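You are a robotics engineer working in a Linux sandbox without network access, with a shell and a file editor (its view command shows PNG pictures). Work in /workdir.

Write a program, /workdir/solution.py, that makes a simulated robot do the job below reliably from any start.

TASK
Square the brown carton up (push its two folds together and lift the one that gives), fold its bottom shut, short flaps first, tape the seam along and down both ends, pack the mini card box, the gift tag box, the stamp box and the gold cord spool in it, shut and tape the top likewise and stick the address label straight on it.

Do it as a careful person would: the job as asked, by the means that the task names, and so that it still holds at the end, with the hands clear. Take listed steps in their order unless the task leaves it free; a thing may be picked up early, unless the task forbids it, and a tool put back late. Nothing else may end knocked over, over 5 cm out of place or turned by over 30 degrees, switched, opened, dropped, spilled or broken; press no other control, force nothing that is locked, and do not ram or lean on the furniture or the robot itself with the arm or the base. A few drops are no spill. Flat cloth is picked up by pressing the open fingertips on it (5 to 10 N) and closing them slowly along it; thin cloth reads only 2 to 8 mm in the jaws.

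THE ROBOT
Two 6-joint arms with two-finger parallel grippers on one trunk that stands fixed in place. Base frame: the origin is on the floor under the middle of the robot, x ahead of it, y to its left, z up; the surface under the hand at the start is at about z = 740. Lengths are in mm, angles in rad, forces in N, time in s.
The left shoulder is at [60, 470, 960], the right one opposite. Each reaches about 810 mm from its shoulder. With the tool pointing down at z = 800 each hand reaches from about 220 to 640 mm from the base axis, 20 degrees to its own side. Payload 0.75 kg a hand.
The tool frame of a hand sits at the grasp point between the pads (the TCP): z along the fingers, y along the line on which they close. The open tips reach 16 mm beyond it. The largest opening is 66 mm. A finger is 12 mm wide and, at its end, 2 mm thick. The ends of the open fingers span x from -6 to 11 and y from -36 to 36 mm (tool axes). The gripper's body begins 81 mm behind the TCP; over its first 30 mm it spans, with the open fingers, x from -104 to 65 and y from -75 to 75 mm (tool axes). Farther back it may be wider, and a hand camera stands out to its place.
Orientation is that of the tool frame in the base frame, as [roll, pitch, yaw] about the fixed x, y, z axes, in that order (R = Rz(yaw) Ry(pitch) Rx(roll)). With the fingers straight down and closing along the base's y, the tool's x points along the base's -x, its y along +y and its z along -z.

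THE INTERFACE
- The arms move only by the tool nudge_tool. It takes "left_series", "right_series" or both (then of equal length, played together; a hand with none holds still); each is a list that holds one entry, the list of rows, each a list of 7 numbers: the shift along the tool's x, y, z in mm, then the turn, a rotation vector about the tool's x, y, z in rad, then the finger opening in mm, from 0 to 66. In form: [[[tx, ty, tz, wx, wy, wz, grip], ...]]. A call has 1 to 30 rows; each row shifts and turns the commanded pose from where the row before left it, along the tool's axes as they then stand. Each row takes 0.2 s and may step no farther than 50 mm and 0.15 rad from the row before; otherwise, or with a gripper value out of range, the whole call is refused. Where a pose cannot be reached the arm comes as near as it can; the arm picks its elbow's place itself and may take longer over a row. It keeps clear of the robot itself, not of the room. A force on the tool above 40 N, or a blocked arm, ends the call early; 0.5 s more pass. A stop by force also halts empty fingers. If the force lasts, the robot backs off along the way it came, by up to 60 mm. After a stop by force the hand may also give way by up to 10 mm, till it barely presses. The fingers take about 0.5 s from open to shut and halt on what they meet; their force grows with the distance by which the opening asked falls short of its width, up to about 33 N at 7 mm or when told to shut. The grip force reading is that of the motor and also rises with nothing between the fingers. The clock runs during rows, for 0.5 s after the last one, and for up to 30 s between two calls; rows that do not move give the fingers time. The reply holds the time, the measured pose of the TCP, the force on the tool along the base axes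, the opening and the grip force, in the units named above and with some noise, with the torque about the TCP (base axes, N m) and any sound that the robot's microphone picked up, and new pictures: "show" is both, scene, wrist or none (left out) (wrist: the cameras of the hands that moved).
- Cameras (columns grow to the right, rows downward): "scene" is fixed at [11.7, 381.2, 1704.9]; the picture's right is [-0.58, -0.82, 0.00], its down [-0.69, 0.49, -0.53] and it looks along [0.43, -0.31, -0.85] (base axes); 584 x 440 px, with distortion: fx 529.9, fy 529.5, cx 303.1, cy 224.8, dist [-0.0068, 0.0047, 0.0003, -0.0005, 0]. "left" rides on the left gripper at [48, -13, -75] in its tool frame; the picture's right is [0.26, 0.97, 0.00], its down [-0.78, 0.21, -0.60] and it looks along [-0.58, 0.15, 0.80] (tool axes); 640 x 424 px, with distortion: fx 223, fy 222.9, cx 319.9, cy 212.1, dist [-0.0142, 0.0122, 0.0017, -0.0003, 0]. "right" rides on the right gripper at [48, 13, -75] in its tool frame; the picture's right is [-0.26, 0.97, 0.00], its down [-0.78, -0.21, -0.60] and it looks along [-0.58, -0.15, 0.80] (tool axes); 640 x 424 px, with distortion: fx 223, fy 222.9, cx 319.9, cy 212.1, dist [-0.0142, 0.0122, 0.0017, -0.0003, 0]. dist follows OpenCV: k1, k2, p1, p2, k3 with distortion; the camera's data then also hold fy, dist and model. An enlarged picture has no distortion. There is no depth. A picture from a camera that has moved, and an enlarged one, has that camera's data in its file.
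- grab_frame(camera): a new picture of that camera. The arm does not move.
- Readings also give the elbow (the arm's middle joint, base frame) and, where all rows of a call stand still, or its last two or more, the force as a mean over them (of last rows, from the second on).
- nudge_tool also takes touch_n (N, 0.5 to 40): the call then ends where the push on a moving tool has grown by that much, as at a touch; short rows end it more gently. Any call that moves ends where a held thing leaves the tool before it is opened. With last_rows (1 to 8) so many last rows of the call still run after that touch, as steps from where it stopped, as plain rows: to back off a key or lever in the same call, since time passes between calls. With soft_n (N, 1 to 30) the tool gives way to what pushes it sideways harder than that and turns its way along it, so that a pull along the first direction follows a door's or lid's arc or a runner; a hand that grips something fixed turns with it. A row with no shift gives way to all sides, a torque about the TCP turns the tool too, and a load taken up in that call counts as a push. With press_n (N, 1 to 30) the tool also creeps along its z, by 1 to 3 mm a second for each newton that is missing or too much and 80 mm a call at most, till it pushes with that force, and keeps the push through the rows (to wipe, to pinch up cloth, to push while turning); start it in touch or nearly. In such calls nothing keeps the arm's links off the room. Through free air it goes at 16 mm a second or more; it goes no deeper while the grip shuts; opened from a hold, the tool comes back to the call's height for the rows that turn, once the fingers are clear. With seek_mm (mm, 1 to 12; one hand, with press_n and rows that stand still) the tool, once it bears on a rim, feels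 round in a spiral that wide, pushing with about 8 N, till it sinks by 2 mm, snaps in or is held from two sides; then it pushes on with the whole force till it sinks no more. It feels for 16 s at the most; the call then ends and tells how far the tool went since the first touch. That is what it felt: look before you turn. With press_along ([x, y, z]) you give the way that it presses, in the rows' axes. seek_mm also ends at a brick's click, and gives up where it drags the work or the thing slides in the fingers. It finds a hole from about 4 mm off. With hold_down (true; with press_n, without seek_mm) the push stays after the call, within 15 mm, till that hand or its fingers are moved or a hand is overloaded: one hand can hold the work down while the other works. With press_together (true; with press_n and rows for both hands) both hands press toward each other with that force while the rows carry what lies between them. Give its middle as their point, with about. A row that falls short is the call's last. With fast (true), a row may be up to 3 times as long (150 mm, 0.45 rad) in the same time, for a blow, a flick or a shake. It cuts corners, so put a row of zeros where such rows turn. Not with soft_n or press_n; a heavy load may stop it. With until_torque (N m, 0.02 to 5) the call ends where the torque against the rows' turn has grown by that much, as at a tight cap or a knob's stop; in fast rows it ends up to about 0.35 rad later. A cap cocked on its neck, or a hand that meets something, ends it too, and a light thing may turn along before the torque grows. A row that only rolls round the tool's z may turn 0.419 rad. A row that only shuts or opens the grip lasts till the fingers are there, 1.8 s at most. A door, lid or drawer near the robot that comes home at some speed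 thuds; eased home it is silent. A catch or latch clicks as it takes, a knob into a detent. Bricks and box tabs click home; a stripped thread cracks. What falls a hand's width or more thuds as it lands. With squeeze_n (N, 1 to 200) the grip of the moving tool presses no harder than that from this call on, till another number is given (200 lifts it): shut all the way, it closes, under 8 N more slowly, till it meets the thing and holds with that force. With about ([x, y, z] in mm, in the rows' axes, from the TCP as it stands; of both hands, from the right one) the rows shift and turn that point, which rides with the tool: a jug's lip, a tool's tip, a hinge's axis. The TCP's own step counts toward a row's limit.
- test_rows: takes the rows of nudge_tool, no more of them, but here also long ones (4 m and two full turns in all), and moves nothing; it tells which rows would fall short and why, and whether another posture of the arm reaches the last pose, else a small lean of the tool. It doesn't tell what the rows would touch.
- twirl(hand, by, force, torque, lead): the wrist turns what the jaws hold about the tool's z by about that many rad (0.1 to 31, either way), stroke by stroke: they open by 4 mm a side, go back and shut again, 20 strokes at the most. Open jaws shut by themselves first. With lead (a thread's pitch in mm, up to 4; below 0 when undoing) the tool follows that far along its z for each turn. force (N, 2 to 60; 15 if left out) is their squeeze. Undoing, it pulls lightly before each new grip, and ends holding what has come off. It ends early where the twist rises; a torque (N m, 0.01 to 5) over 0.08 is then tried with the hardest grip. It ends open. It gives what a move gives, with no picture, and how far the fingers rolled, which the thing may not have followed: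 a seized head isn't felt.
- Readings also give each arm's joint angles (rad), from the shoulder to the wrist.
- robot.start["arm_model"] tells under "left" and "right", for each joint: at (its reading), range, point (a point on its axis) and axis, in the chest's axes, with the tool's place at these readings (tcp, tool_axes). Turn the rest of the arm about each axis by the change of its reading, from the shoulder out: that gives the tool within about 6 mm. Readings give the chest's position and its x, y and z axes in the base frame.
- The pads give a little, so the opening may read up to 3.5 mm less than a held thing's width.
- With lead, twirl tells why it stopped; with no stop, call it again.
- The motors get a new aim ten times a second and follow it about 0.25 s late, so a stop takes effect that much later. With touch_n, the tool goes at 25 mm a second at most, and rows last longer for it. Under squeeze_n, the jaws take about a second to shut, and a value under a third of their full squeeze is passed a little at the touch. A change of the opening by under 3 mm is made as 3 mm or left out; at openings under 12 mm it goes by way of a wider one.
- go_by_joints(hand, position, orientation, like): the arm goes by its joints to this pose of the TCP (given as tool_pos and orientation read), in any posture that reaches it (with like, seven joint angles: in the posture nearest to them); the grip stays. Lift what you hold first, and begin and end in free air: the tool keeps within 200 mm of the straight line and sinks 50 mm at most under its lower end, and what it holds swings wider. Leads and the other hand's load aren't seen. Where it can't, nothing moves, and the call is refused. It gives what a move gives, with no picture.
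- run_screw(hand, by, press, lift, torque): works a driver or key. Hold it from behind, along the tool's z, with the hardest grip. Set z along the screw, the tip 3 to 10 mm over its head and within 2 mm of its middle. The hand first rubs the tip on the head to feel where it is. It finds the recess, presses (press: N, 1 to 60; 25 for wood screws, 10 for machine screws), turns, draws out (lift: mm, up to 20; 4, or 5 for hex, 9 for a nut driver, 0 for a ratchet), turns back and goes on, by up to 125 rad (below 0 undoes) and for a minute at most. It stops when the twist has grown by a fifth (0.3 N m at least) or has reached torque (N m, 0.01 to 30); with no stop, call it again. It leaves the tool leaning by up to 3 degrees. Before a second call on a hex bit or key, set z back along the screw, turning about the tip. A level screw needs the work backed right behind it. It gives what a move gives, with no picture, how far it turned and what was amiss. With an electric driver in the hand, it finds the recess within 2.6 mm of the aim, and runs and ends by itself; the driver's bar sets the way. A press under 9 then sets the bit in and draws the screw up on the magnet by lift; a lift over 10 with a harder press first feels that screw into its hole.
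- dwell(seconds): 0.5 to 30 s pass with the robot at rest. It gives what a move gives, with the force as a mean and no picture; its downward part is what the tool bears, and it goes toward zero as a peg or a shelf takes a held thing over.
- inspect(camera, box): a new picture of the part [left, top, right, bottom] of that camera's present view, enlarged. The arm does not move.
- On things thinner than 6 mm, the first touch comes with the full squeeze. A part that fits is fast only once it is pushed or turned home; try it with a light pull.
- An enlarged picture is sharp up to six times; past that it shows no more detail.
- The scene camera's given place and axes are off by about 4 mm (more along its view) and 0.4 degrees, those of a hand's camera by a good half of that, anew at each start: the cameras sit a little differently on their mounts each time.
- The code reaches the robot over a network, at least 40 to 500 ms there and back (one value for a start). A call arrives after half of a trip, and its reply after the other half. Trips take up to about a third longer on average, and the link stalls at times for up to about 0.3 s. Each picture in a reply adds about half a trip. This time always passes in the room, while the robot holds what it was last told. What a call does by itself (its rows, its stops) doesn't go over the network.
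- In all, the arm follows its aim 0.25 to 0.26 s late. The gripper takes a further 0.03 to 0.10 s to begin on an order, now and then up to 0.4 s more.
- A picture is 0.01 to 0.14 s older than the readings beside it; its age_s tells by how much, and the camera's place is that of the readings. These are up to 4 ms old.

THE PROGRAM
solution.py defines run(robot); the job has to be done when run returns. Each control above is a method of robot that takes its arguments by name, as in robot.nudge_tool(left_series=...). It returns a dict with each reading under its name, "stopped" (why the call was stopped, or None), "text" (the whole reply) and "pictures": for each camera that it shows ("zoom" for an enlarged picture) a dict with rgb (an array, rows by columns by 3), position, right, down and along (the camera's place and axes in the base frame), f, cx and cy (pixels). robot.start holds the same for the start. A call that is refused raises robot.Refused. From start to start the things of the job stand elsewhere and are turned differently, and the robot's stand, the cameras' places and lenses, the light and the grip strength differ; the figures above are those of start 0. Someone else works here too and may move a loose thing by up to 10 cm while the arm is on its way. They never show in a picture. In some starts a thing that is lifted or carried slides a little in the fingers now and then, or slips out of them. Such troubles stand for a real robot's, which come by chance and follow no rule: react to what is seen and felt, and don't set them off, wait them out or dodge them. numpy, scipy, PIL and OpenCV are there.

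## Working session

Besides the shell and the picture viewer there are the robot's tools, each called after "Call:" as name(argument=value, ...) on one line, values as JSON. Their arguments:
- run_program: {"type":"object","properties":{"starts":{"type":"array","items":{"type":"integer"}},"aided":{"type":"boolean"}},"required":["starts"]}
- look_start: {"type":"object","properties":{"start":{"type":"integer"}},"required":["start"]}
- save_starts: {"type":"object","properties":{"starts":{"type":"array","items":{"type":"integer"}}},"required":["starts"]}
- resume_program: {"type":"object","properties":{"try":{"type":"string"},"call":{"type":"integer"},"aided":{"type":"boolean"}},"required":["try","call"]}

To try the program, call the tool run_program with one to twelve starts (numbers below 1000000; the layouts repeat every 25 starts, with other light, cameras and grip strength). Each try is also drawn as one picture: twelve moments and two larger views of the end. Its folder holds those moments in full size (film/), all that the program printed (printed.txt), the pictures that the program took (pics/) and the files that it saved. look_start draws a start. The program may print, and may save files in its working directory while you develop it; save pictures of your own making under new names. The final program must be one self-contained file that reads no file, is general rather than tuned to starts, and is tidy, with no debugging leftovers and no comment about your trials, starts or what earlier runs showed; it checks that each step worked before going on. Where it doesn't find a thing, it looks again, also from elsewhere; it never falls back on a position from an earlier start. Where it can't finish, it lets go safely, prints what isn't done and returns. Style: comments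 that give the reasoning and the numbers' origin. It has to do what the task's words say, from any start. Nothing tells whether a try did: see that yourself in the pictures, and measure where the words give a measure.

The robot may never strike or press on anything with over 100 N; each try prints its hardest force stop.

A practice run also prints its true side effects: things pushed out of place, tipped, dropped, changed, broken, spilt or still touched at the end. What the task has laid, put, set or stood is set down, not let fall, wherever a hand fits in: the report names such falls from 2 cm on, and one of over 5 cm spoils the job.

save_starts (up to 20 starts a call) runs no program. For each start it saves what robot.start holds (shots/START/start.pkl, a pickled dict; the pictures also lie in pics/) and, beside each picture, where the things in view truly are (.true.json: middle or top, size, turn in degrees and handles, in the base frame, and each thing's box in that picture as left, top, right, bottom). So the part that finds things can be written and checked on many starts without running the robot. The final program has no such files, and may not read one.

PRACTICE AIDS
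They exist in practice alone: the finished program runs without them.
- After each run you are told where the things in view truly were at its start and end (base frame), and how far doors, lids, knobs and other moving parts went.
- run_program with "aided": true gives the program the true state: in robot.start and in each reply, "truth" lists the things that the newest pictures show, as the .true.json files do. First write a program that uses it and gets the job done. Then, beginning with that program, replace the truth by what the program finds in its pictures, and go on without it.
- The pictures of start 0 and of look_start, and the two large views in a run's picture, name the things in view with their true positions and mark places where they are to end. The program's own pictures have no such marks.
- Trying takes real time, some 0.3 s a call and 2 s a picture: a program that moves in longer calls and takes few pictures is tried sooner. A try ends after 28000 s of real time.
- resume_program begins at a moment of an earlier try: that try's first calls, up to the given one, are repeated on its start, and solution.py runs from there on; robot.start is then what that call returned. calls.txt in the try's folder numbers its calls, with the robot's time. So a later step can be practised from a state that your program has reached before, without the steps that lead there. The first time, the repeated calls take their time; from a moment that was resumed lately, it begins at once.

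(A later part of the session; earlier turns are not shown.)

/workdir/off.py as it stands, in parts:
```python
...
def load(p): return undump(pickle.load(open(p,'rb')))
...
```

```bash
cd /workdir; ls; ls src runs; wc -l src/*
```

```text
b.sh
build.py
calfit.py
calmod.py
design.py
dv.py
mont.py
off.py
pics
runs
sagfit.py
sagfit2.py
shots
solution.py
src
start0
t1.py
v
runs:
003_start0
004_start0
005_start10
005_start4
006_start1
006_start2
007_start10
007_start4
008_start10
009_start10
010_start10
011_start10
012_start10
013_start10
014_start10
015_start10
016_start10
017_start10
018_start10
019_start10
020_start10
021_start10
022_start10

src:
a_geom.py
b_kin.py
c_rig.py
d_cal.py
x_cal.py
x_dev.py
x_exp.py
x_main.py
x_sag.py
  104 src/a_geom.py
   89 src/b_kin.py
  240 src/c_rig.py
  163 src/d_cal.py
   34 src/x_cal.py
   64 src/x_dev.py
   12 src/x_exp.py
   13 src/x_main.py
   32 src/x_sag.py
  751 total
```

```bash
cd /workdir; cat src/a_geom.py src/b_kin.py
```

```text
import cv2
import numpy as np
from scipy import ndimage
from scipy.optimize import least_squares
from scipy.spatial.transform import Rotation

# ---------------------------------------------------------------------------
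# Geometry. A pose is a 4 x 4 matrix in the base frame; lengths are in mm.
# ---------------------------------------------------------------------------
X, Y, Z = np.eye(3)
DEG = np.pi / 180
HANDS = ("left", "right")


class Trouble(Exception):
    """A step that could not be done."""


def unit(v):
    v = np.asarray(v, float)
    return v / np.linalg.norm(v)


def rot(v):
    """Matrix of a rotation vector."""
    return cv2.Rodrigues(np.asarray(v, float).reshape(3, 1))[0]


def rotvec(R):
    return Rotation.from_matrix(R).as_rotvec()


def pose(p=(0, 0, 0), R=None):
    T = np.eye(4)
    T[:3, 3] = p
    if R is not None:
        T[:3, :3] = R
    return T


def inv(T):
    return pose(-T[:3, :3].T @ T[:3, 3], T[:3, :3].T)


def at(T, P):
    """Points given in the frame T, in the frame that T is given in."""
    return np.asarray(P, float) @ T[:3, :3].T + T[:3, 3]


def shifted(T, d):
    return pose(d) @ T


def turn_about(point, v):
    R = rot(v)
    return pose(np.asarray(point, float) - R @ point, R)


def axes(z, x=None, y=None):
    """Rotation with this z axis and with x (or y) as near as can be to the given way."""
    z = unit(z)
    if x is not None:
        x = unit(np.asarray(x, float) - z * (z @ x))
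        return np.column_stack([x, np.cross(z, x), z])
    y = unit(np.asarray(y, float) - z * (z @ y))
    return np.column_stack([np.cross(y, z), y, z])


def blend(A, B, s):
    R = A[:3, :3] @ rot(s * rotvec(A[:3, :3].T @ B[:3, :3]))
    return pose(A[:3, 3] + s * (B[:3, 3] - A[:3, 3]), R)


def gap(A, B):
    """Distance and angle between two poses."""
    return np.linalg.norm(A[:3, 3] - B[:3, 3]), np.linalg.norm(rotvec(A[:3, :3].T @ B[:3, :3]))


def wrap(a):
    return (a + np.pi) % (2 * np.pi) - np.pi


def heading(v):
    return np.arctan2(v[1], v[0])


def level(angle):
    return np.array([np.cos(angle), np.sin(angle), 0.0])


def rx(a):
    c, s = np.cos(a), np.sin(a)
    return np.array([[1, 0, 0], [0, c, -s], [0, s, c]])


def ry(a):
    c, s = np.cos(a), np.sin(a)
    return np.array([[c, 0, s], [0, 1, 0], [-s, 0, c]])


def rz(a):
    c, s = np.cos(a), np.sin(a)
    return np.array([[c, -s, 0], [s, c, 0], [0, 0, 1]])


class Chain:
    """One arm: waist, shoulder, elbow and a wrist whose three axes meet in a point.

    Its angles are those of the readings without the unused third one; waist, forearm roll and
    tool roll are signed so that the same formulas serve both arms.
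    """

    def __init__(self, model, chest):
        used = [0, 1, 3, 4, 5, 6]
        point = np.array(model["point"])[used] + chest
        self.side = 1 if point[0][1] > 0 else -1
        self.sign = np.array([-self.side, 1, 1, -self.side, 1, -self.side])
        self.limit = np.sort(np.array(model["range"])[used] * self.sign[:, None], axis=1)
        self.shoulder = point[1]
        upper = point[2] - point[1]
        self.upper = np.linalg.norm(upper)
        self.fore = np.linalg.norm(point[4] - point[2])
        self.hand = np.linalg.norm(np.array(model["tcp"]) + chest - point[4])
        q = self.angles(model["at"])
        self.crook = np.arctan2(upper @ level(q[0]), upper[2]) - q[1]

    def angles(self, reading):
        return np.array(reading)[[0, 1, 3, 4, 5, 6]] * self.sign

    def reading(self, q):
        return np.insert(q * self.sign, 2, 0.0).tolist()

    def links(self, q):
        """Elbow, wrist, the six joint axes and the tool's pose."""
        R0 = rz(q[0])
        elbow = self.shoulder + self.upper * (R0 @ ry(q[1] + self.crook)[:, 2])
        R2 = R0 @ ry(q[1] + q[2])
        wrist = elbow + self.fore * R2[:, 2]
        R4 = R2 @ rz(q[3]) @ ry(q[4])
        R = R4 @ rz(q[5])
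        joint_axes = np.array([Z, R0[:, 1], R0[:, 1], R2[:, 2], R4[:, 1], R[:, 2]])
        return elbow, wrist, joint_axes, pose(wrist + self.hand * R[:, 2], R)

    def forward(self, q):
        return self.links(q)[3]

    def jacobian(self, q):
        elbow, wrist, a, T = self.links(q)
        arms = T[:3, 3] - np.array([self.shoulder, self.shoulder, elbow, wrist, wrist, wrist])
        return np.vstack([np.cross(a, arms).T, a.T])

    def inverse(self, T, near=None, flip=None):
        """Angles for a tool pose (elbow up); a pose out of reach gives the stretched arm.

        Of the two wrist postures it takes the one nearer to `near`, or the one named by `flip`.
        """
        w = T[:3, 3] - self.hand * T[:3, 2] - self.shoulder
        waist = np.arctan2(w[1], w[0])
        d = np.linalg.norm(w)
        bend = np.arccos(np.clip((d * d - self.upper ** 2 - self.fore ** 2) / (2 * self.upper * self.fore), -1, 1))
        lean = np.arctan2(np.hypot(w[0], w[1]), w[2]) - np.arctan2(
            self.fore * np.sin(bend), self.upper + self.fore * np.cos(bend))
        M = (rz(waist) @ ry(lean + bend)).T @ T[:3, :3]
        found = []
        for s in ((1, -1) if flip is None else (-1,) if flip else (1,)):
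            q = np.array([waist, lean - self.crook, bend + self.crook, np.arctan2(s * M[1, 2], s * M[0, 2]),
                          s * np.arccos(np.clip(M[2, 2], -1, 1)), np.arctan2(s * M[2, 1], -s * M[2, 0])])
            if near is not None:
                q[[3, 5]] = near[[3, 5]] + wrap(q[[3, 5]] - near[[3, 5]])
            found.append(q)
        return found[0] if near is None else min(found, key=lambda q: np.abs(q - near).sum())

    def weight(self, q, load=None):
        """Torque of gravity about each joint (N m); load is (kg, point in the tool frame)."""
        elbow, wrist, a, T = self.links(q)
        s = self.shoulder
        # Masses (kg) of an arm of this build, each with the last joint that carries it.
        parts = [(0.8, s + 0.7 * (elbow - s), 1), (0.8, elbow + 0.35 * (wrist - elbow), 2),
                 (0.3, elbow + 0.85 * (wrist - elbow), 3), (0.4, wrist + 45 * T[:3, 2], 4),
                 (0.7, wrist + 115 * T[:3, 2] - 10 * T[:3, 0], 5)]
        if load is not None:
            parts.append((load[0], at(T, load[1]), 5))
        pivots = np.array([s, s, elbow, wrist, wrist, wrist])
        torque = np.zeros(6)
        for mass, centre, last in parts:
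            d = centre - pivots[:last + 1]
            torque[:last + 1] += 9.81e-3 * mass * (d[:, 0] * a[:last + 1, 1] - d[:, 1] * a[:last + 1, 0])
        return torque

    def room(self, q):
        """How far (rad) the angles are from the nearest joint stop or from the stretched arm."""
        return min((q - self.limit[:, 0]).min(), (self.limit[:, 1] - q).min(), q[2] - self.crook - 0.05)
```

```bash
cd /workdir; cat src/c_rig.py
```

```text
# ---------------------------------------------------------------------------
# Pictures and motion.
# ---------------------------------------------------------------------------
TABLE = 740.0
ROW_S = 0.2
OPEN = 66.0
# The soft joints yield to torque (rad per N m) and trail their command by their friction (rad).
JOINT_GIVE = np.array([0.13, 0.13, 0.12, 0.9, 0.7, 2.0]) * DEG
JOINT_DRAG = np.array([0.27, 0.6, 0.48, 0.12, 0.13, 0.28]) * DEG


def camera_pose(picture):
    u, _, vt = np.linalg.svd(np.column_stack([picture["right"], picture["down"], picture["along"]]))
    return pose(picture["position"], u @ vt)


class View:
    """A picture without distortion and the pose of its camera (x right, y down, z along)."""

    def __init__(self, picture, T, name):
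        self.T, self.name = T, name
        self.f, self.centre = float(picture["f"]), np.array([picture["cx"], picture["cy"]]) - 0.5   # counted from pixel middles
        self.rgb = np.ascontiguousarray(picture["rgb"])
        if picture.get("dist") is not None:
            K = np.array([[self.f, 0, self.centre[0]], [0, picture["fy"], self.centre[1]], [0, 0, 1]])
            even = K.copy()
            even[1, 1] = self.f
            maps = cv2.initUndistortRectifyMap(K, np.array(picture["dist"], float), None, even, self.rgb.shape[1::-1], cv2.CV_32FC1)
            self.rgb = cv2.remap(self.rgb, *maps, cv2.INTER_CUBIC, borderMode=cv2.BORDER_REPLICATE)
        self.size = np.array(self.rgb.shape[1::-1])

    @property
    def eye(self):
        return self.T[:3, 3]

    def project(self, P):
        Q = (np.asarray(P, float) - self.eye) @ self.T[:3, :3]
        return self.f * Q[..., :2] / np.maximum(Q[..., 2:], 1.0) + self.centre

    def rays(self, uv):
        xy = (np.asarray(uv, float) - self.centre) / self.f
        d = np.concatenate([xy, np.ones_like(xy[..., :1])], -1) @ self.T[:3, :3].T
        return d / np.linalg.norm(d, axis=-1, keepdims=True)

    def hit(self, uv, height):
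        """Where the rays of these pixels cross a level plane."""
        d = self.rays(uv)
        return self.eye + d * ((height - self.eye[2]) / np.minimum(d[..., 2:], -1e-3))

    def holds(self, uv, margin=2):
        return ((uv >= margin) & (uv <= self.size - 1 - margin)).all(-1)


def sample(image, uv):
    """Values of an image at pixel places of any array shape."""
    flat = np.clip(uv, -9, 9999).astype(np.float32).reshape(-1, 2)
    n = len(flat)
    grid = np.concatenate([flat, np.zeros((-n % 512, 2), np.float32)]).reshape(-1, 512, 2)
    values = cv2.remap(image, grid, None, cv2.INTER_LINEAR)
    return values.reshape(-1, *image.shape[2:])[:n].reshape(uv.shape[:-1] + image.shape[2:])


class Arm:
    """What is known of one arm. `aim` is where the tool should truly be, `command` what the robot holds."""

    def __init__(self, name, start):
        self.name = name
        self.chain = Chain(start["arm_model"][name], np.array(start["chest position"]))
        self.offset = np.zeros(6)       # true minus read joint angles, from the calibration
        self.mount = np.eye(4)          # the camera's true pose in its stated pose
        self.load = None
        self.grip = OPEN
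        self.read(start)
        self.resume()

    def read(self, reply):
        key = self.name + "_"
        self.read_pose = pose(reply[key + "tool_pos"], Rotation.from_euler("xyz", reply[key + "orientation"]).as_matrix())
        self.read_q = self.chain.angles(reply[key + "joint angles"])
        self.force = np.array(reply[key + "ft_force"])
        self.width = reply[key + "gripper_width"]

    def resume(self):
        """Go on from where the arm stands, as the robot does after a stop."""
        self.aim_q = self.q
        self.command = self.read_pose
        self.drag = np.zeros(6)
        self.bias = np.zeros(6)

    @property
    def q(self):
        return self.read_q + self.offset

    @property
    def now(self):
        return self.chain.forward(self.q)

    @property
    def aim(self):
        return self.chain.forward(self.aim_q)

    def order(self, q):
        """The pose to command so that the joints truly come to q, in spite of sag and friction."""
        self.drag = np.clip(self.drag + 4 * (q - self.aim_q), -JOINT_DRAG, JOINT_DRAG)
        self.bias = self.bias * np.exp(-np.abs(q - self.aim_q).max())
        self.aim_q = q
        return self.chain.forward(q - self.offset - JOINT_GIVE * self.chain.weight(q, self.load) + self.drag + self.bias)

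    def row(self, q):
        step = inv(self.command) @ self.order(q)
        shift, turn = step[:3, 3], rotvec(step[:3, :3])
        cut = min(1.0, 49.0 / (np.linalg.norm(shift) + 1e-9), 0.147 / (np.linalg.norm(turn) + 1e-9))
        shift, turn = np.round(shift * cut, 1), np.round(turn * cut, 3)
        self.command = self.command @ pose(shift, rot(turn))
        return shift.tolist() + turn.tolist() + [float(self.grip)]


class Rig:
    """The robot, moved and seen in true coordinates."""

    def __init__(self, robot):
        self.robot = robot
        self.arms = {h: Arm(h, robot.start) for h in HANDS}
        self.left, self.right = self.arms["left"], self.arms["right"]
        self.lenses = {c: {k: v for k, v in p.items() if k != "rgb"} | {"size": p["rgb"].shape[1::-1]}
                       for c, p in robot.start["pictures"].items()}
        self.scene_pose = camera_pose(self.lenses["scene"])
        for h, arm in self.arms.items():
            arm.camera = inv(arm.read_pose) @ camera_pose(self.lenses[h])

    def call(self, control, **arguments):
        reply = getattr(self.robot, control)(**arguments)
        for h, arm in self.arms.items():
            if h + "_tool_pos" in reply:
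                arm.read(reply)
        return reply

    def camera(self, name):
        if name == "scene":
            return self.scene_pose
        arm = self.arms[name]
        return arm.now @ arm.camera @ arm.mount

    def look(self, name, points=None, margin=1.15):
        """A picture; with points, enlarged (6 times at most) so that it just shows them."""
        T, lens = self.camera(name), self.lenses[name]
        if points is not None:
            Q = at(inv(T), points).reshape(-1, 3)
            uv = lens["f"] * Q[:, :2] / np.maximum(Q[:, 2:], 1.0) + [lens["cx"], lens["cy"]]
            size = np.array(lens["size"], float)
            low, high = np.clip(uv.min(0), 0, size), np.clip(uv.max(0), 0, size)
            half = size / 2 * np.clip(((high - low) / size).max() * margin, 1 / 6, 1)
            if half[0] < 0.45 * size[0]:
                middle = np.clip((low + high) / 2, half, size - half)
                box = np.round(np.r_[middle - half, middle + half]).astype(int).tolist()
                return View(self.call("inspect", camera=name, box=box)["pictures"]["zoom"], T, name)
        return View(self.call("grab_frame", camera=name)["pictures"][name], T, name)

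    def play(self, joints, **options):
        """Run the arms through these true joint angles, one row each. Tells whether all rows ran."""
        count = len(next(iter(joints.values())))
        for first in range(0, count, 30):
            series = {h + "_series": [[self.arms[h].row(q) for q in qs[first:first + 30]]] for h, qs in joints.items()}
            stopped = self.call("nudge_tool", **series, **options)["stopped"]
            if stopped:
                print("stopped:", stopped)
                for h in joints:
                    self.arms[h].resume()
                return False
        return True

    def move(self, speed=150.0, spin=0.6, rest=0, squeeze=None, **paths):
        """Straight moves through the given poses; both hands pass their poses at the same moments."""
        paths = {h: [self.arms[h].aim] + (list(p) if isinstance(p, list) else [p]) for h, p in paths.items()}
        legs = max(len(p) for p in paths.values())
        paths = {h: p + p[-1:] * (legs - len(p)) for h, p in paths.items()}
        steps = np.array([[gap(a, b) for a, b in zip(p, p[1:])] for p in paths.values()]).max(0)
        clock = np.r_[0, np.cumsum(np.maximum((steps / [speed, spin]).max(1), 1e-3))]
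        # Every corner of a long leg gets a row of its own; short legs are run through.
        marks = [0.0]
        for a, b in zip(clock, clock[1:]):
            if b - marks[-1] > 0.6 * ROW_S or b == clock[-1]:
                marks += np.linspace(marks[-1], b, int(np.ceil((b - marks[-1]) / ROW_S - 0.05)) + 1 or 2)[1:].tolist() or [b]
        joints = {}
        for h, path in paths.items():
            chain, q, joints[h] = self.arms[h].chain, self.arms[h].aim_q, []
            for t in marks[1:] + marks[-1:] * rest:
                k = min(np.searchsorted(clock, t - 1e-9) - 1, legs - 2)
                q = chain.inverse(blend(path[k], path[k + 1], (t - clock[k]) / (clock[k + 1] - clock[k])), q)
                joints[h].append(q)
        return self.play(joints, **({} if squeeze is None else {"squeeze_n": squeeze}))

    def swing(self, pace=0.45, **goals):
        """Move in joint space (rad/s) to these true joint angles, the wrist posture staying the same."""
        counts = []
        for h, q in goals.items():
            arm = self.arms[h]
            poses = [arm.chain.forward(k) for k in np.linspace(arm.aim_q, q, 9)]
            far, turn = np.array([gap(a, b) for a, b in zip(poses, poses[1:])]).max(0) * 8
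            counts.append(max(np.abs(q - arm.aim_q).max() / (2 * pace * ROW_S), far / (100 * pace), turn / (0.3 * pace)))
        n = int(np.ceil(max(counts))) + 1
        return self.play({h: list(np.linspace(self.arms[h].aim_q, q, n + 1)[1:]) + [q] for h, q in goals.items()})

    def jump(self, hand, q):
        """Let the robot plan the way to these true joint angles; this may change the wrist posture."""
        arm = self.arms[hand]
        arm.bias = np.zeros(6)
        T = arm.order(q)
        try:
            reply = self.call("go_by_joints", hand=hand, position=T[:3, 3].tolist(), like=arm.chain.reading(q - arm.offset),
                              orientation=Rotation.from_matrix(T[:3, :3]).as_euler("xyz").tolist())
        except self.robot.Refused as refusal:
            reply = {"stopped": str(refusal)}
        if reply["stopped"]:
            print("stopped:", reply["stopped"])
            arm.resume()
            return False
        arm.command = T
        arm.aim_q = arm.chain.inverse(arm.aim, arm.q)
        return True

    def settle(self, *hands, tolerance=1.2, tries=3):
        """In free air, trim the commands till the tools stand at their aims."""
        for _ in range(tries):
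            late = [self.arms[h] for h in hands if gap(self.arms[h].now, self.arms[h].aim) @ np.array([1, 100]) > tolerance + 0.5]
            if not late:
                return
            for arm in late:
                error = arm.aim_q - arm.q
                error[np.abs(error) < 0.0012] = 0
                arm.bias = arm.bias + 0.8 * error
                arm.drag = np.where(error == 0, arm.drag, np.sign(error) * JOINT_DRAG)
            self.play({arm.name: [arm.aim_q] * 3 for arm in late})

    def fingers(self, squeeze=None, rows=4, **widths):
        for h, width in widths.items():
            self.arms[h].grip = width
        self.play({h: [self.arms[h].aim_q] * rows for h in widths}, **({} if squeeze is None else {"squeeze_n": squeeze}))
```

```bash
cd /workdir; cat src/d_cal.py src/x_dev.py src/x_exp.py src/x_main.py; cat b.sh build.py off.py mont.py
```

```text
# ---------------------------------------------------------------------------
# Calibration. The joint readings are off by constant angles and every camera sits a little off its stated
# place. The leaflet is rich in corners and stands still, so all cameras look at it, the hands from six
# postures each, and the errors are those that make all rays to the same corner meet.
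# ---------------------------------------------------------------------------
LEAFLET_MIDDLE_Z = TABLE + 130      # it leans back about 25 degrees behind the work place
LEAFLET_LEAN = 25 * DEG
# Camera place, row of the picture that sees the leaflet (degrees below its middle) and roll of the view,
# for the left hand; the right one mirrors them. They spread all six joint angles widely.
SURVEY = [((320, 450, 1150), -30, -80), ((250, 430, 1240), 10, -70), ((280, 130, 1070), -30, -10),
          ((420, 210, 1240), -30, 10), ((300, 260, 1190), -30, 70), ((410, 370, 1190), -30, 100)]


def gaze(arm, eye, target, row, roll):
    """Tool pose that puts its camera at `eye` and sees `target` at the given row angle, clear of the fingers."""
    seen = arm.camera[:3, :3] @ unit([-0.03 * arm.chain.side, np.tan(row), 1])
    R = axes(np.asarray(target, float) - eye, x=-Z) @ rz(roll) @ axes(seen, x=X).T
    return pose(eye - R @ arm.camera[:3, 3], R)


def find_leaflet(view):
    """Middle of the dark print on white that stands behind the work place."""
    rgb = view.rgb.astype(np.float32)
    grey = rgb.mean(-1)
    paper = cv2.morphologyEx(rgb, cv2.MORPH_CLOSE, np.ones((5, 5)))
    white = (paper[..., 2] > 0.68 * paper[..., 0]) & (paper.mean(-1) > np.median(grey))
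    rows, columns = np.nonzero(white & (grey < 0.85 * paper.mean(-1)))
    P = view.hit(np.c_[columns, rows], LEAFLET_MIDDLE_Z)
    P = P[(P[:, 0] > 600) & (P[:, 0] < 1050) & (np.abs(P[:, 1]) < 400)]
    if len(P) < 30:
        return np.array([800.0, 0.0, LEAFLET_MIDDLE_Z])
    return np.median(P, 0)


def leaflet_tracks(views, middle):
    """Pixels of the same leaflet corners in many views: arrays of corner number, view number and pixel."""
    u, v = np.meshgrid(np.arange(-330, 330, 0.8), np.arange(-260, 260, 0.8))
    plane = middle - u[..., None] * Y - v[..., None] * np.array([np.sin(LEAFLET_LEAN), 0, np.cos(LEAFLET_LEAN)])
    sift = cv2.SIFT_create(2500, contrastThreshold=0.02)
    maps, flats, keys = [], [], []
    for view in views:
        # Drawn onto the leaflet's rough plane, all views look alike whatever their slant.
        maps.append(view.project(plane).astype(np.float32))
        grey = sample(cv2.cvtColor(view.rgb, cv2.COLOR_RGB2GRAY), maps[-1]).astype(np.float32)
        flats.append(np.clip(grey * 220 / max(np.percentile(grey, 97), 20), 0, 255).astype(np.uint8))
        mask = cv2.erode(view.holds(maps[-1]).astype(np.uint8), np.ones((9, 9))) * (cv2.blur(flats[-1], (21, 21)) > 60)
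        points, codes = sift.detectAndCompute(flats[-1], mask.astype(np.uint8))
        keys.append((np.array([p.pt for p in points], np.float32), codes))

    def link(a, b):
        if min(len(keys[a][0]), len(keys[b][0])) < 20:
            return None, []
        pairs = cv2.BFMatcher().knnMatch(keys[a][1], keys[b][1], k=2)
        i, j = np.array([(m.queryIdx, m.trainIdx) for m, n in pairs if m.distance < 0.8 * n.distance], int).reshape(-1, 2).T
        H, good = cv2.findHomography(keys[a][0][i], keys[b][0][j], cv2.RANSAC, 2.5) if len(i) > 12 else (None, None)
        return (H, keys[a][0][i[good.ravel() > 0]]) if H is not None and good.sum() >= 15 else (None, [])

    def detail(image):
        image = image.astype(np.float32)
        wide = cv2.GaussianBlur(image, (0, 0), 7)
        return np.clip(128 + 200 * (cv2.GaussianBlur(image, (0, 0), 1.0) - wide) / (wide + 25), 0, 255).astype(np.uint8)

    richest = np.argsort([-len(k[0]) * (view.name != "scene") for k, view in zip(keys, views)])[:3]
    links = max(([link(a, b) for b in range(len(views))] for a in richest),
                key=lambda found: sum(np.sqrt(len(p)) for _, p in found) - np.sqrt(max(len(p) for _, p in found)))
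    first = int(np.argmax([len(p) for _, p in links]))
    shared = np.concatenate([p for k, (_, p) in enumerate(links) if k != first and len(p)] or [np.zeros((0, 2))])
    if len(shared) < 60:
        raise Trouble("the cameras found too little in common to calibrate the arms")
    mask = np.zeros(u.shape, np.uint8)
    mask[tuple(shared[:, ::-1].astype(int).T)] = 1
    base = detail(flats[first])
    corners = cv2.goodFeaturesToTrack(base, 160, 0.02, 14, mask=cv2.dilate(mask, np.ones((17, 17))), blockSize=9)
    tracks = []
    for k, (H, _) in enumerate(links):
        if H is None:
            continue
        over = detail(cv2.warpPerspective(flats[k], H, u.shape[::-1], flags=cv2.INTER_LINEAR | cv2.WARP_INVERSE_MAP))
        moved, found, _ = cv2.calcOpticalFlowPyrLK(base, over, corners, None, winSize=(25, 25), maxLevel=1)
        places = sample(maps[k], cv2.perspectiveTransform(moved, H)[:, 0])
        for n, (a, b) in enumerate(zip(corners[:, 0], moved[:, 0])):
            patches = [cv2.getRectSubPix(image, (25, 25), tuple(map(float, p))) for image, p in ((base, a), (over, b))]
            if found[n] and np.linalg.norm(a - b) < 8 and cv2.matchTemplate(*patches, cv2.TM_CCOEFF_NORMED)[0, 0] > 0.8:
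                tracks.append((n, k, *places[n]))
    tracks = np.array(tracks)
    tracks = tracks[np.bincount(tracks[:, 0].astype(int))[tracks[:, 0].astype(int)] >= 4]
    return np.unique(tracks[:, 0], return_inverse=True)[1], tracks[:, 1].astype(int), tracks[:, 2:]


def adjust(rig, views, angles, tracks):
    """Bundle adjustment: sets joint offsets and camera mounts, and returns the corners and the rays' miss (mm)."""
    corner, seen_in, pixels = tracks
    local = np.zeros((len(corner), 3))
    for k, view in enumerate(views):
        local[seen_in == k] = view.rays(pixels[seen_in == k]) @ view.T[:3, :3]
    stated = camera_pose(rig.lenses["scene"])
    # Expected size of each error, from the robot's description; then a small error of each single view,
    # for the arm's flex. A view counts as much as some 20 corners, since its corners err together.
    one_arm = np.r_[np.array([1.5, 1.2, 1.2, 4, 3, 4]) * DEG, [2.0] * 3, [0.25 * DEG] * 3]
    spread = np.r_[one_arm, one_arm, 3, 3, 5, [0.4 * DEG] * 3, np.tile([0.06 * DEG] * 3, len(views))]
    weight = np.sqrt(20 / np.maximum(np.bincount(seen_in), 20))[seen_in] / 0.15

    def misses(x):
        x = x * spread
        cameras = []
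        for view, q, wobble in zip(views, angles, x[30:].reshape(-1, 3)):
            if view.name == "scene":
                T = stated @ pose(x[24:27], rot(x[27:30]))
            else:
                arm, e = rig.arms[view.name], x[12 * HANDS.index(view.name):]
                T = arm.chain.forward(q + e[:6]) @ arm.camera @ pose(e[6:9], rot(e[9:12])) @ pose(R=rot(wobble))
            cameras.append(T)
        cameras = np.array(cameras)[seen_in]
        d, eye = np.einsum("nij,nj->ni", cameras[:, :3, :3], local), cameras[:, :3, 3]
        across = np.eye(3) - d[:, :, None] * d[:, None, :]
        A, b = np.zeros((corner.max() + 1, 3, 3)), np.zeros((corner.max() + 1, 3))
        np.add.at(A, corner, across * trust[:, None, None])
        np.add.at(b, corner, np.einsum("nij,nj->ni", across, eye) * trust[:, None])
        points = np.linalg.solve(A + 1e-9 * np.eye(3), b[..., None])[..., 0]
        return np.einsum("nij,nj->ni", across, points[corner] - eye), points

    x, trust = np.zeros(len(spread)), np.ones(len(corner))
    for _ in range(4):
        x = least_squares(lambda x: np.r_[(misses(x)[0] * (weight * np.sqrt(trust))[:, None]).ravel(), x], x,
                          method="lm", max_nfev=5 * len(x)).x
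        miss = np.linalg.norm(misses(x)[0], axis=1)
        trust = 1 / (1 + (miss / (2.5 * np.median(miss))) ** 4)
    points = misses(x)[1]
    x = x * spread
    for k, h in enumerate(HANDS):
        arm, e = rig.arms[h], x[12 * k:]
        arm.aim_q = arm.aim_q + e[:6] - arm.offset
        arm.offset, arm.mount = e[:6], pose(e[6:9], rot(e[9:12]))
    rig.scene_pose = stated @ pose(x[24:27], rot(x[27:30]))
    return points, np.median(miss)


def calibrate(rig):
    """Returns points of the leaflet."""
    middle = find_leaflet(rig.look("scene"))
    outline = middle + np.array([[s * 65, t * 220, s * 140] for s in (-1, 1) for t in (-1, 1)])
    views, angles = [], []
    for number, (eye, row, roll) in enumerate(SURVEY):
        goals = {}
        for h, arm in rig.arms.items():
            side = arm.chain.side
            T = gaze(arm, np.array(eye) * [1, side, 1], middle, row * DEG, side * roll * DEG)
            goals[h] = arm.chain.inverse(T, flip=False)
        rig.swing(**goals)
        rig.call("dwell", seconds=0.6)      # a picture is older than its readings, so the arms must be at rest
        for h in HANDS + ("scene",) * (number in (0, 2)):
            views.append(rig.look(h, outline, margin=1.0))
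            angles.append(rig.arms[h].read_q if h != "scene" else None)
    tracks = leaflet_tracks(views, middle)
    counts = np.bincount(tracks[1], minlength=len(views))
    points, miss = adjust(rig, views, angles, tracks)
    DEBUG(dict(views=views, angles=angles, middle=middle, counts=counts, miss=miss, points=points))
    for h in HANDS:
        if sum(n >= 15 for n, view in zip(counts, views) if view.name == h) < 4 or miss > 1.0:
            raise Trouble("the %s arm could not be calibrated" % h)
    return points


import re, pickle, os, sys, json, traceback, time as _time
np.set_printoptions(linewidth=200, suppress=True, precision=2)
_dbg = []
def DEBUG(d): _dbg.append(d)
class Spy:
    """Counts calls and keeps the newest truth."""
    def __init__(self, robot, n=0):
        self._r, self.n, self.start, self.Refused, self.truth, self.log = robot, n, robot.start, robot.Refused, {}, []
        self._take(robot.start)
    def _take(self, r):
        self.last = r
        if 'time_s' in r: self.t = r['time_s']
        if r.get('pictures'):
            self.fresh = {t['name']: t for t in r.get('truth') or []}
            self.truth.update(self.fresh)
    def __getattr__(self, name):
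        f = getattr(self._r, name)
        def g(**kw):
            r = f(**kw); self.n += 1; self._take(r)
            extra = [l for l in r['text'].split('\n') if not re.fullmatch(r'stops so far: \d+, the hardest at \d+ N', l) and not l.startswith(('left_', 'right_', 'time_s', 'chest', 'left joints', 'right joints'))]
            if name == 'nudge_tool' and extra: print('   [call %d] %s' % (self.n, ' | '.join(extra)[:300]))
            return r
        return g
def dump(obj):
    if isinstance(obj, (Rig, Arm, Chain, View)) or type(obj).__name__ in ('Job', 'Carton', 'Gun'):
        return ('#obj', type(obj).__name__, {k: dump(v) for k, v in obj.__dict__.items() if k not in ('robot', 'left', 'right')})
    if isinstance(obj, dict): return {k: dump(v) for k, v in obj.items()}
    if isinstance(obj, (list, tuple)): return type(obj)(dump(v) for v in obj)
    return obj
def undump(d):
    if isinstance(d, tuple) and len(d) == 3 and isinstance(d[0], str) and d[0] == '#obj':
        o = object.__new__(globals()[d[1]]); o.__dict__.update(undump(d[2]))
        if d[1] == 'Rig': o.left, o.right = o.arms['left'], o.arms['right']
        return o
    if isinstance(d, dict): return {k: undump(v) for k, v in d.items()}
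    if isinstance(d, (list, tuple)): return type(d)(undump(v) for v in d)
    return d

def checkpoint(job, name):
    """Save the state so that a later run can resume here."""
    n = job.rig.robot.n
    pickle.dump(dump(dict(job=job, n=n, truth=job.rig.robot.truth)), open('ck_%s.pkl' % name, 'wb'))
    print('== checkpoint %s at call %d, t=%.1f' % (name, n, job.rig.robot.t))
def restore(robot, run, name):
    d = undump(pickle.load(open('/workdir/runs/%s/ck_%s.pkl' % (run, name), 'rb')))
    job = d['job']; job.rig.robot = Spy(robot, d['n']); job.rig.robot.truth = d['truth'] | job.rig.robot.truth
    for h, a in job.rig.arms.items():
        was = a.read_q; a.read(robot.start)
        if np.abs(was - a.read_q).max() > 0.01: print('!! resume mismatch', h, was, a.read_q)
    return job
def keep(name, obj): pickle.dump(dump(obj), open(name + '.pkl', 'wb'))
def tell(rig, label='', look=True):
    """Print the carton's true state."""
    if look: rig.look('scene')
    T = rig.robot.fresh; s = label + ' [%d]' % rig.robot.n
    if 'brown carton' in T: c = T['brown carton']; s += ' C %s yaw %s tilt %s' % (c['centre'], c['yaw'], c['tilt'])
    if 'brown carton inside' in T: s += ' in %s' % T['brown carton inside']['top']
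    for n, t in sorted(T.items()):
        if 'now' in t and abs(t['now']) > 0.5 and n not in ('brown carton back wall',): s += ' %s=%d' % (''.join(w[0] if w not in ('back',) else 'K' for w in n.split()[2:]), t['now'])
    for h, a in rig.arms.items(): s += ' |%s d%s F%s w%.0f' % (h[0], np.round(a.now[:3, 3] - a.aim[:3, 3]), np.round(a.force), a.width)
    print(s)
def gun_truth(rig):
    t = rig.robot.fresh.get('red tape gun'); return t and {k: t[k] for k in ('centre', 'yaw', 'tilt', 'handles') if k in t}
class Job: pass
def tip(p,z,x=None,y=None):
    R=axes(z,x=x,y=y); return pose(np.array(p,float)-16*R[:,2],R)
def gunpose(p,eps,t=-X):
    a=np.cross(Z,t); return pose(p,axes(a,x=-(np.cos(eps*DEG)*t+np.sin(eps*DEG)*Z)))
def gtell(job,label):
    rig=job.rig; tell(rig,label); g=gun_truth(rig)
    G=rig.right.now@inv(job.H)
    if g:
        c,h=at(inv(G),g['centre']),at(inv(G),g['handles'][0]); d=c-h
        print('      gun err',np.round(c-[-142,48.5,-1]),'swivel %.1f pry %.1f'%(np.arctan2(d[2],d[0])/DEG,np.arctan2(d[1],d[0])/DEG-10.25),'roller',np.round(G[:3,3]))
def go(rig,**k): rig.swing(**{h:rig.arms[h].chain.inverse(T,rig.arms[h].aim_q) for h,T in k.items()}); rig.settle(*k)
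def run(robot):
    job=restore(robot,'020_start10','low'); rig=job.rig; H=job.H
    near=lambda r=70:[(rig.right.now@inv(H))[:3,3]+d for d in (-r,r)]
    x=600
    rig.move(right=gunpose([x,-110,775],45)@H,speed=30,rest=2)
    for z in (745,735,720):
        rig.move(right=gunpose([x,-110,z],45)@H,speed=30,rest=2); gtell(job,'press%d'%z)
        x-=50
        rig.move(right=gunpose([x,-110,z],45)@H,speed=40,rest=2); gtell(job,'x%d'%x)
        rig.look('scene',near(100))
    checkpoint(job,'laid')
    rig.move(right=gunpose([420,-110,810],45)@H,speed=40,rest=2); gtell(job,'off')
    rig.look('scene',near(150))
python3 build.py a_geom.py b_kin.py c_rig.py d_cal.py x_dev.py x_exp.py x_main.py
import sys
parts=sys.argv[1:]
open('solution.py','w').write('\n'.join(open(p if '/' in p else 'src/'+p).read() for p in parts))
# offline access to the library
import os
for _p in sorted(os.listdir('/workdir/src')):
    if _p.endswith('.py') and (_p[0]<'x' or _p=='x_dev.py'): exec(compile(open('/workdir/src/'+_p).read(),'/workdir/src/'+_p,'exec'))
def load(p): return undump(pickle.load(open(p,'rb')))
def save(name,ims,cols=3,scale=1):
    H=max(i.shape[0] for i in ims); W=max(i.shape[1] for i in ims)
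    ims=[cv2.copyMakeBorder(i,0,H-i.shape[0],0,W-i.shape[1],0) for i in ims]
    while len(ims)%cols: ims.append(np.zeros((H,W,3),np.uint8))
    m=np.vstack([np.hstack(ims[i:i+cols]) for i in range(0,len(ims),cols)])
    if scale!=1: m=cv2.resize(m,None,fx=scale,fy=scale,interpolation=cv2.INTER_AREA if scale<1 else cv2.INTER_CUBIC)
    cv2.imwrite('/workdir/v/'+name+'.png',m[:,:,::-1])
def dots(im,uv,c=(0,255,255),r=1):
    for u in np.reshape(uv,(-1,2)):
        if abs(u).max()<3e3: cv2.circle(im,(int(u[0]*16),int(u[1]*16)),int(r*16),c,-1,cv2.LINE_AA,4)
import glob
if 'Job' not in globals():
    class Job: pass
def pic(path,rig,name):
    from dv import loadpic
    p=loadpic(path)
    if name=='scene': return View(p,rig.scene_pose,name)
    a=rig.arms[name]; q=a.chain.inverse(camera_pose(p)@inv(a.camera),flip=False)
    return View(p,a.chain.forward(q+a.offset)@a.camera@a.mount,name)
def rect(v,T,xr,yr,st=0.5,grid=20):
    """view drawn on the x-y plane of T, with a grid"""
    u,w=np.meshgrid(np.arange(xr[0],xr[1],st),np.arange(yr[1],yr[0],-st)); im=sample(v.rgb,v.project(at(T,np.stack([u,w,0*u],-1)))).copy()
    ov=im.copy()
    for x in range(int(np.ceil(xr[0]/grid))*grid,xr[1],grid):
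        c=int((x-xr[0])/st); ov[:,c]=(0,255,255); cv2.putText(im,str(x),(c+1,10),0,0.33,(255,255,255),1)
    for y in range(int(np.ceil((yr[0]+1)/grid))*grid,yr[1]+1,grid):
        c=int((yr[1]-y)/st); ov[c]=(0,255,255); cv2.putText(im,str(y),(1,c-1),0,0.33,(255,255,255),1)
    return cv2.addWeighted(im,0.75,ov,0.25,0)
import sys, cv2, numpy as np
# usage: mont.py out cols scale files...
out=sys.argv[1]; cols=int(sys.argv[2]); sc=float(sys.argv[3])
ims=[]
for f in sys.argv[4:]:
    im=cv2.imread(f)
    im=cv2.resize(im,None,fx=sc,fy=sc,interpolation=cv2.INTER_AREA if sc<1 else cv2.INTER_CUBIC)
    cv2.putText(im,f.split('/')[-1][:-4],(3,14),0,0.5,(0,255,255),1)
    ims.append(im)
H=max(i.shape[0] for i in ims); W=max(i.shape[1] for i in ims)
ims=[cv2.copyMakeBorder(i,0,H-i.shape[0],0,W-i.shape[1],0) for i in ims]
while len(ims)%cols: ims.append(np.zeros((H,W,3),np.uint8))
cv2.imwrite(out,np.vstack([np.hstack(ims[i:i+cols]) for i in range(0,len(ims),cols)]))
```

View /workdir/start0/pics/000_scene.png

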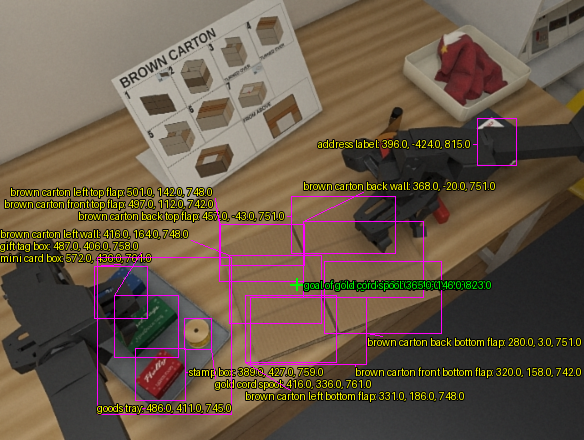

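```bash
cd /workdir; ls v | head -100; ls runs/014_start10 runs/014_start10/pics | head -60; python3 -c "
import json
for t in json.load(open('shots/10/pics/000_scene.true.json')): print(t)
" 2>&1 | cut -c1-330
```

```text
005_start10.pkl
005_start4.pkl
a.png
c10.txt
c4.txt
m0.png
m18.png
m9.png
o.png
s0.png
runs/014_start10:
calls.txt
ck_th20.pkl
film
film.png
pics
printed.txt
solution.py

runs/014_start10/pics:
059_zoom.json
059_zoom.png
061_scene.json
061_scene.png
063_scene.json
063_scene.png
065_scene.json
065_scene.png
067_scene.json
067_scene.png
069_scene.json
069_scene.png
071_scene.json
071_scene.png
073_scene.json
073_scene.png
075_scene.json
075_scene.png
time_s
things
```

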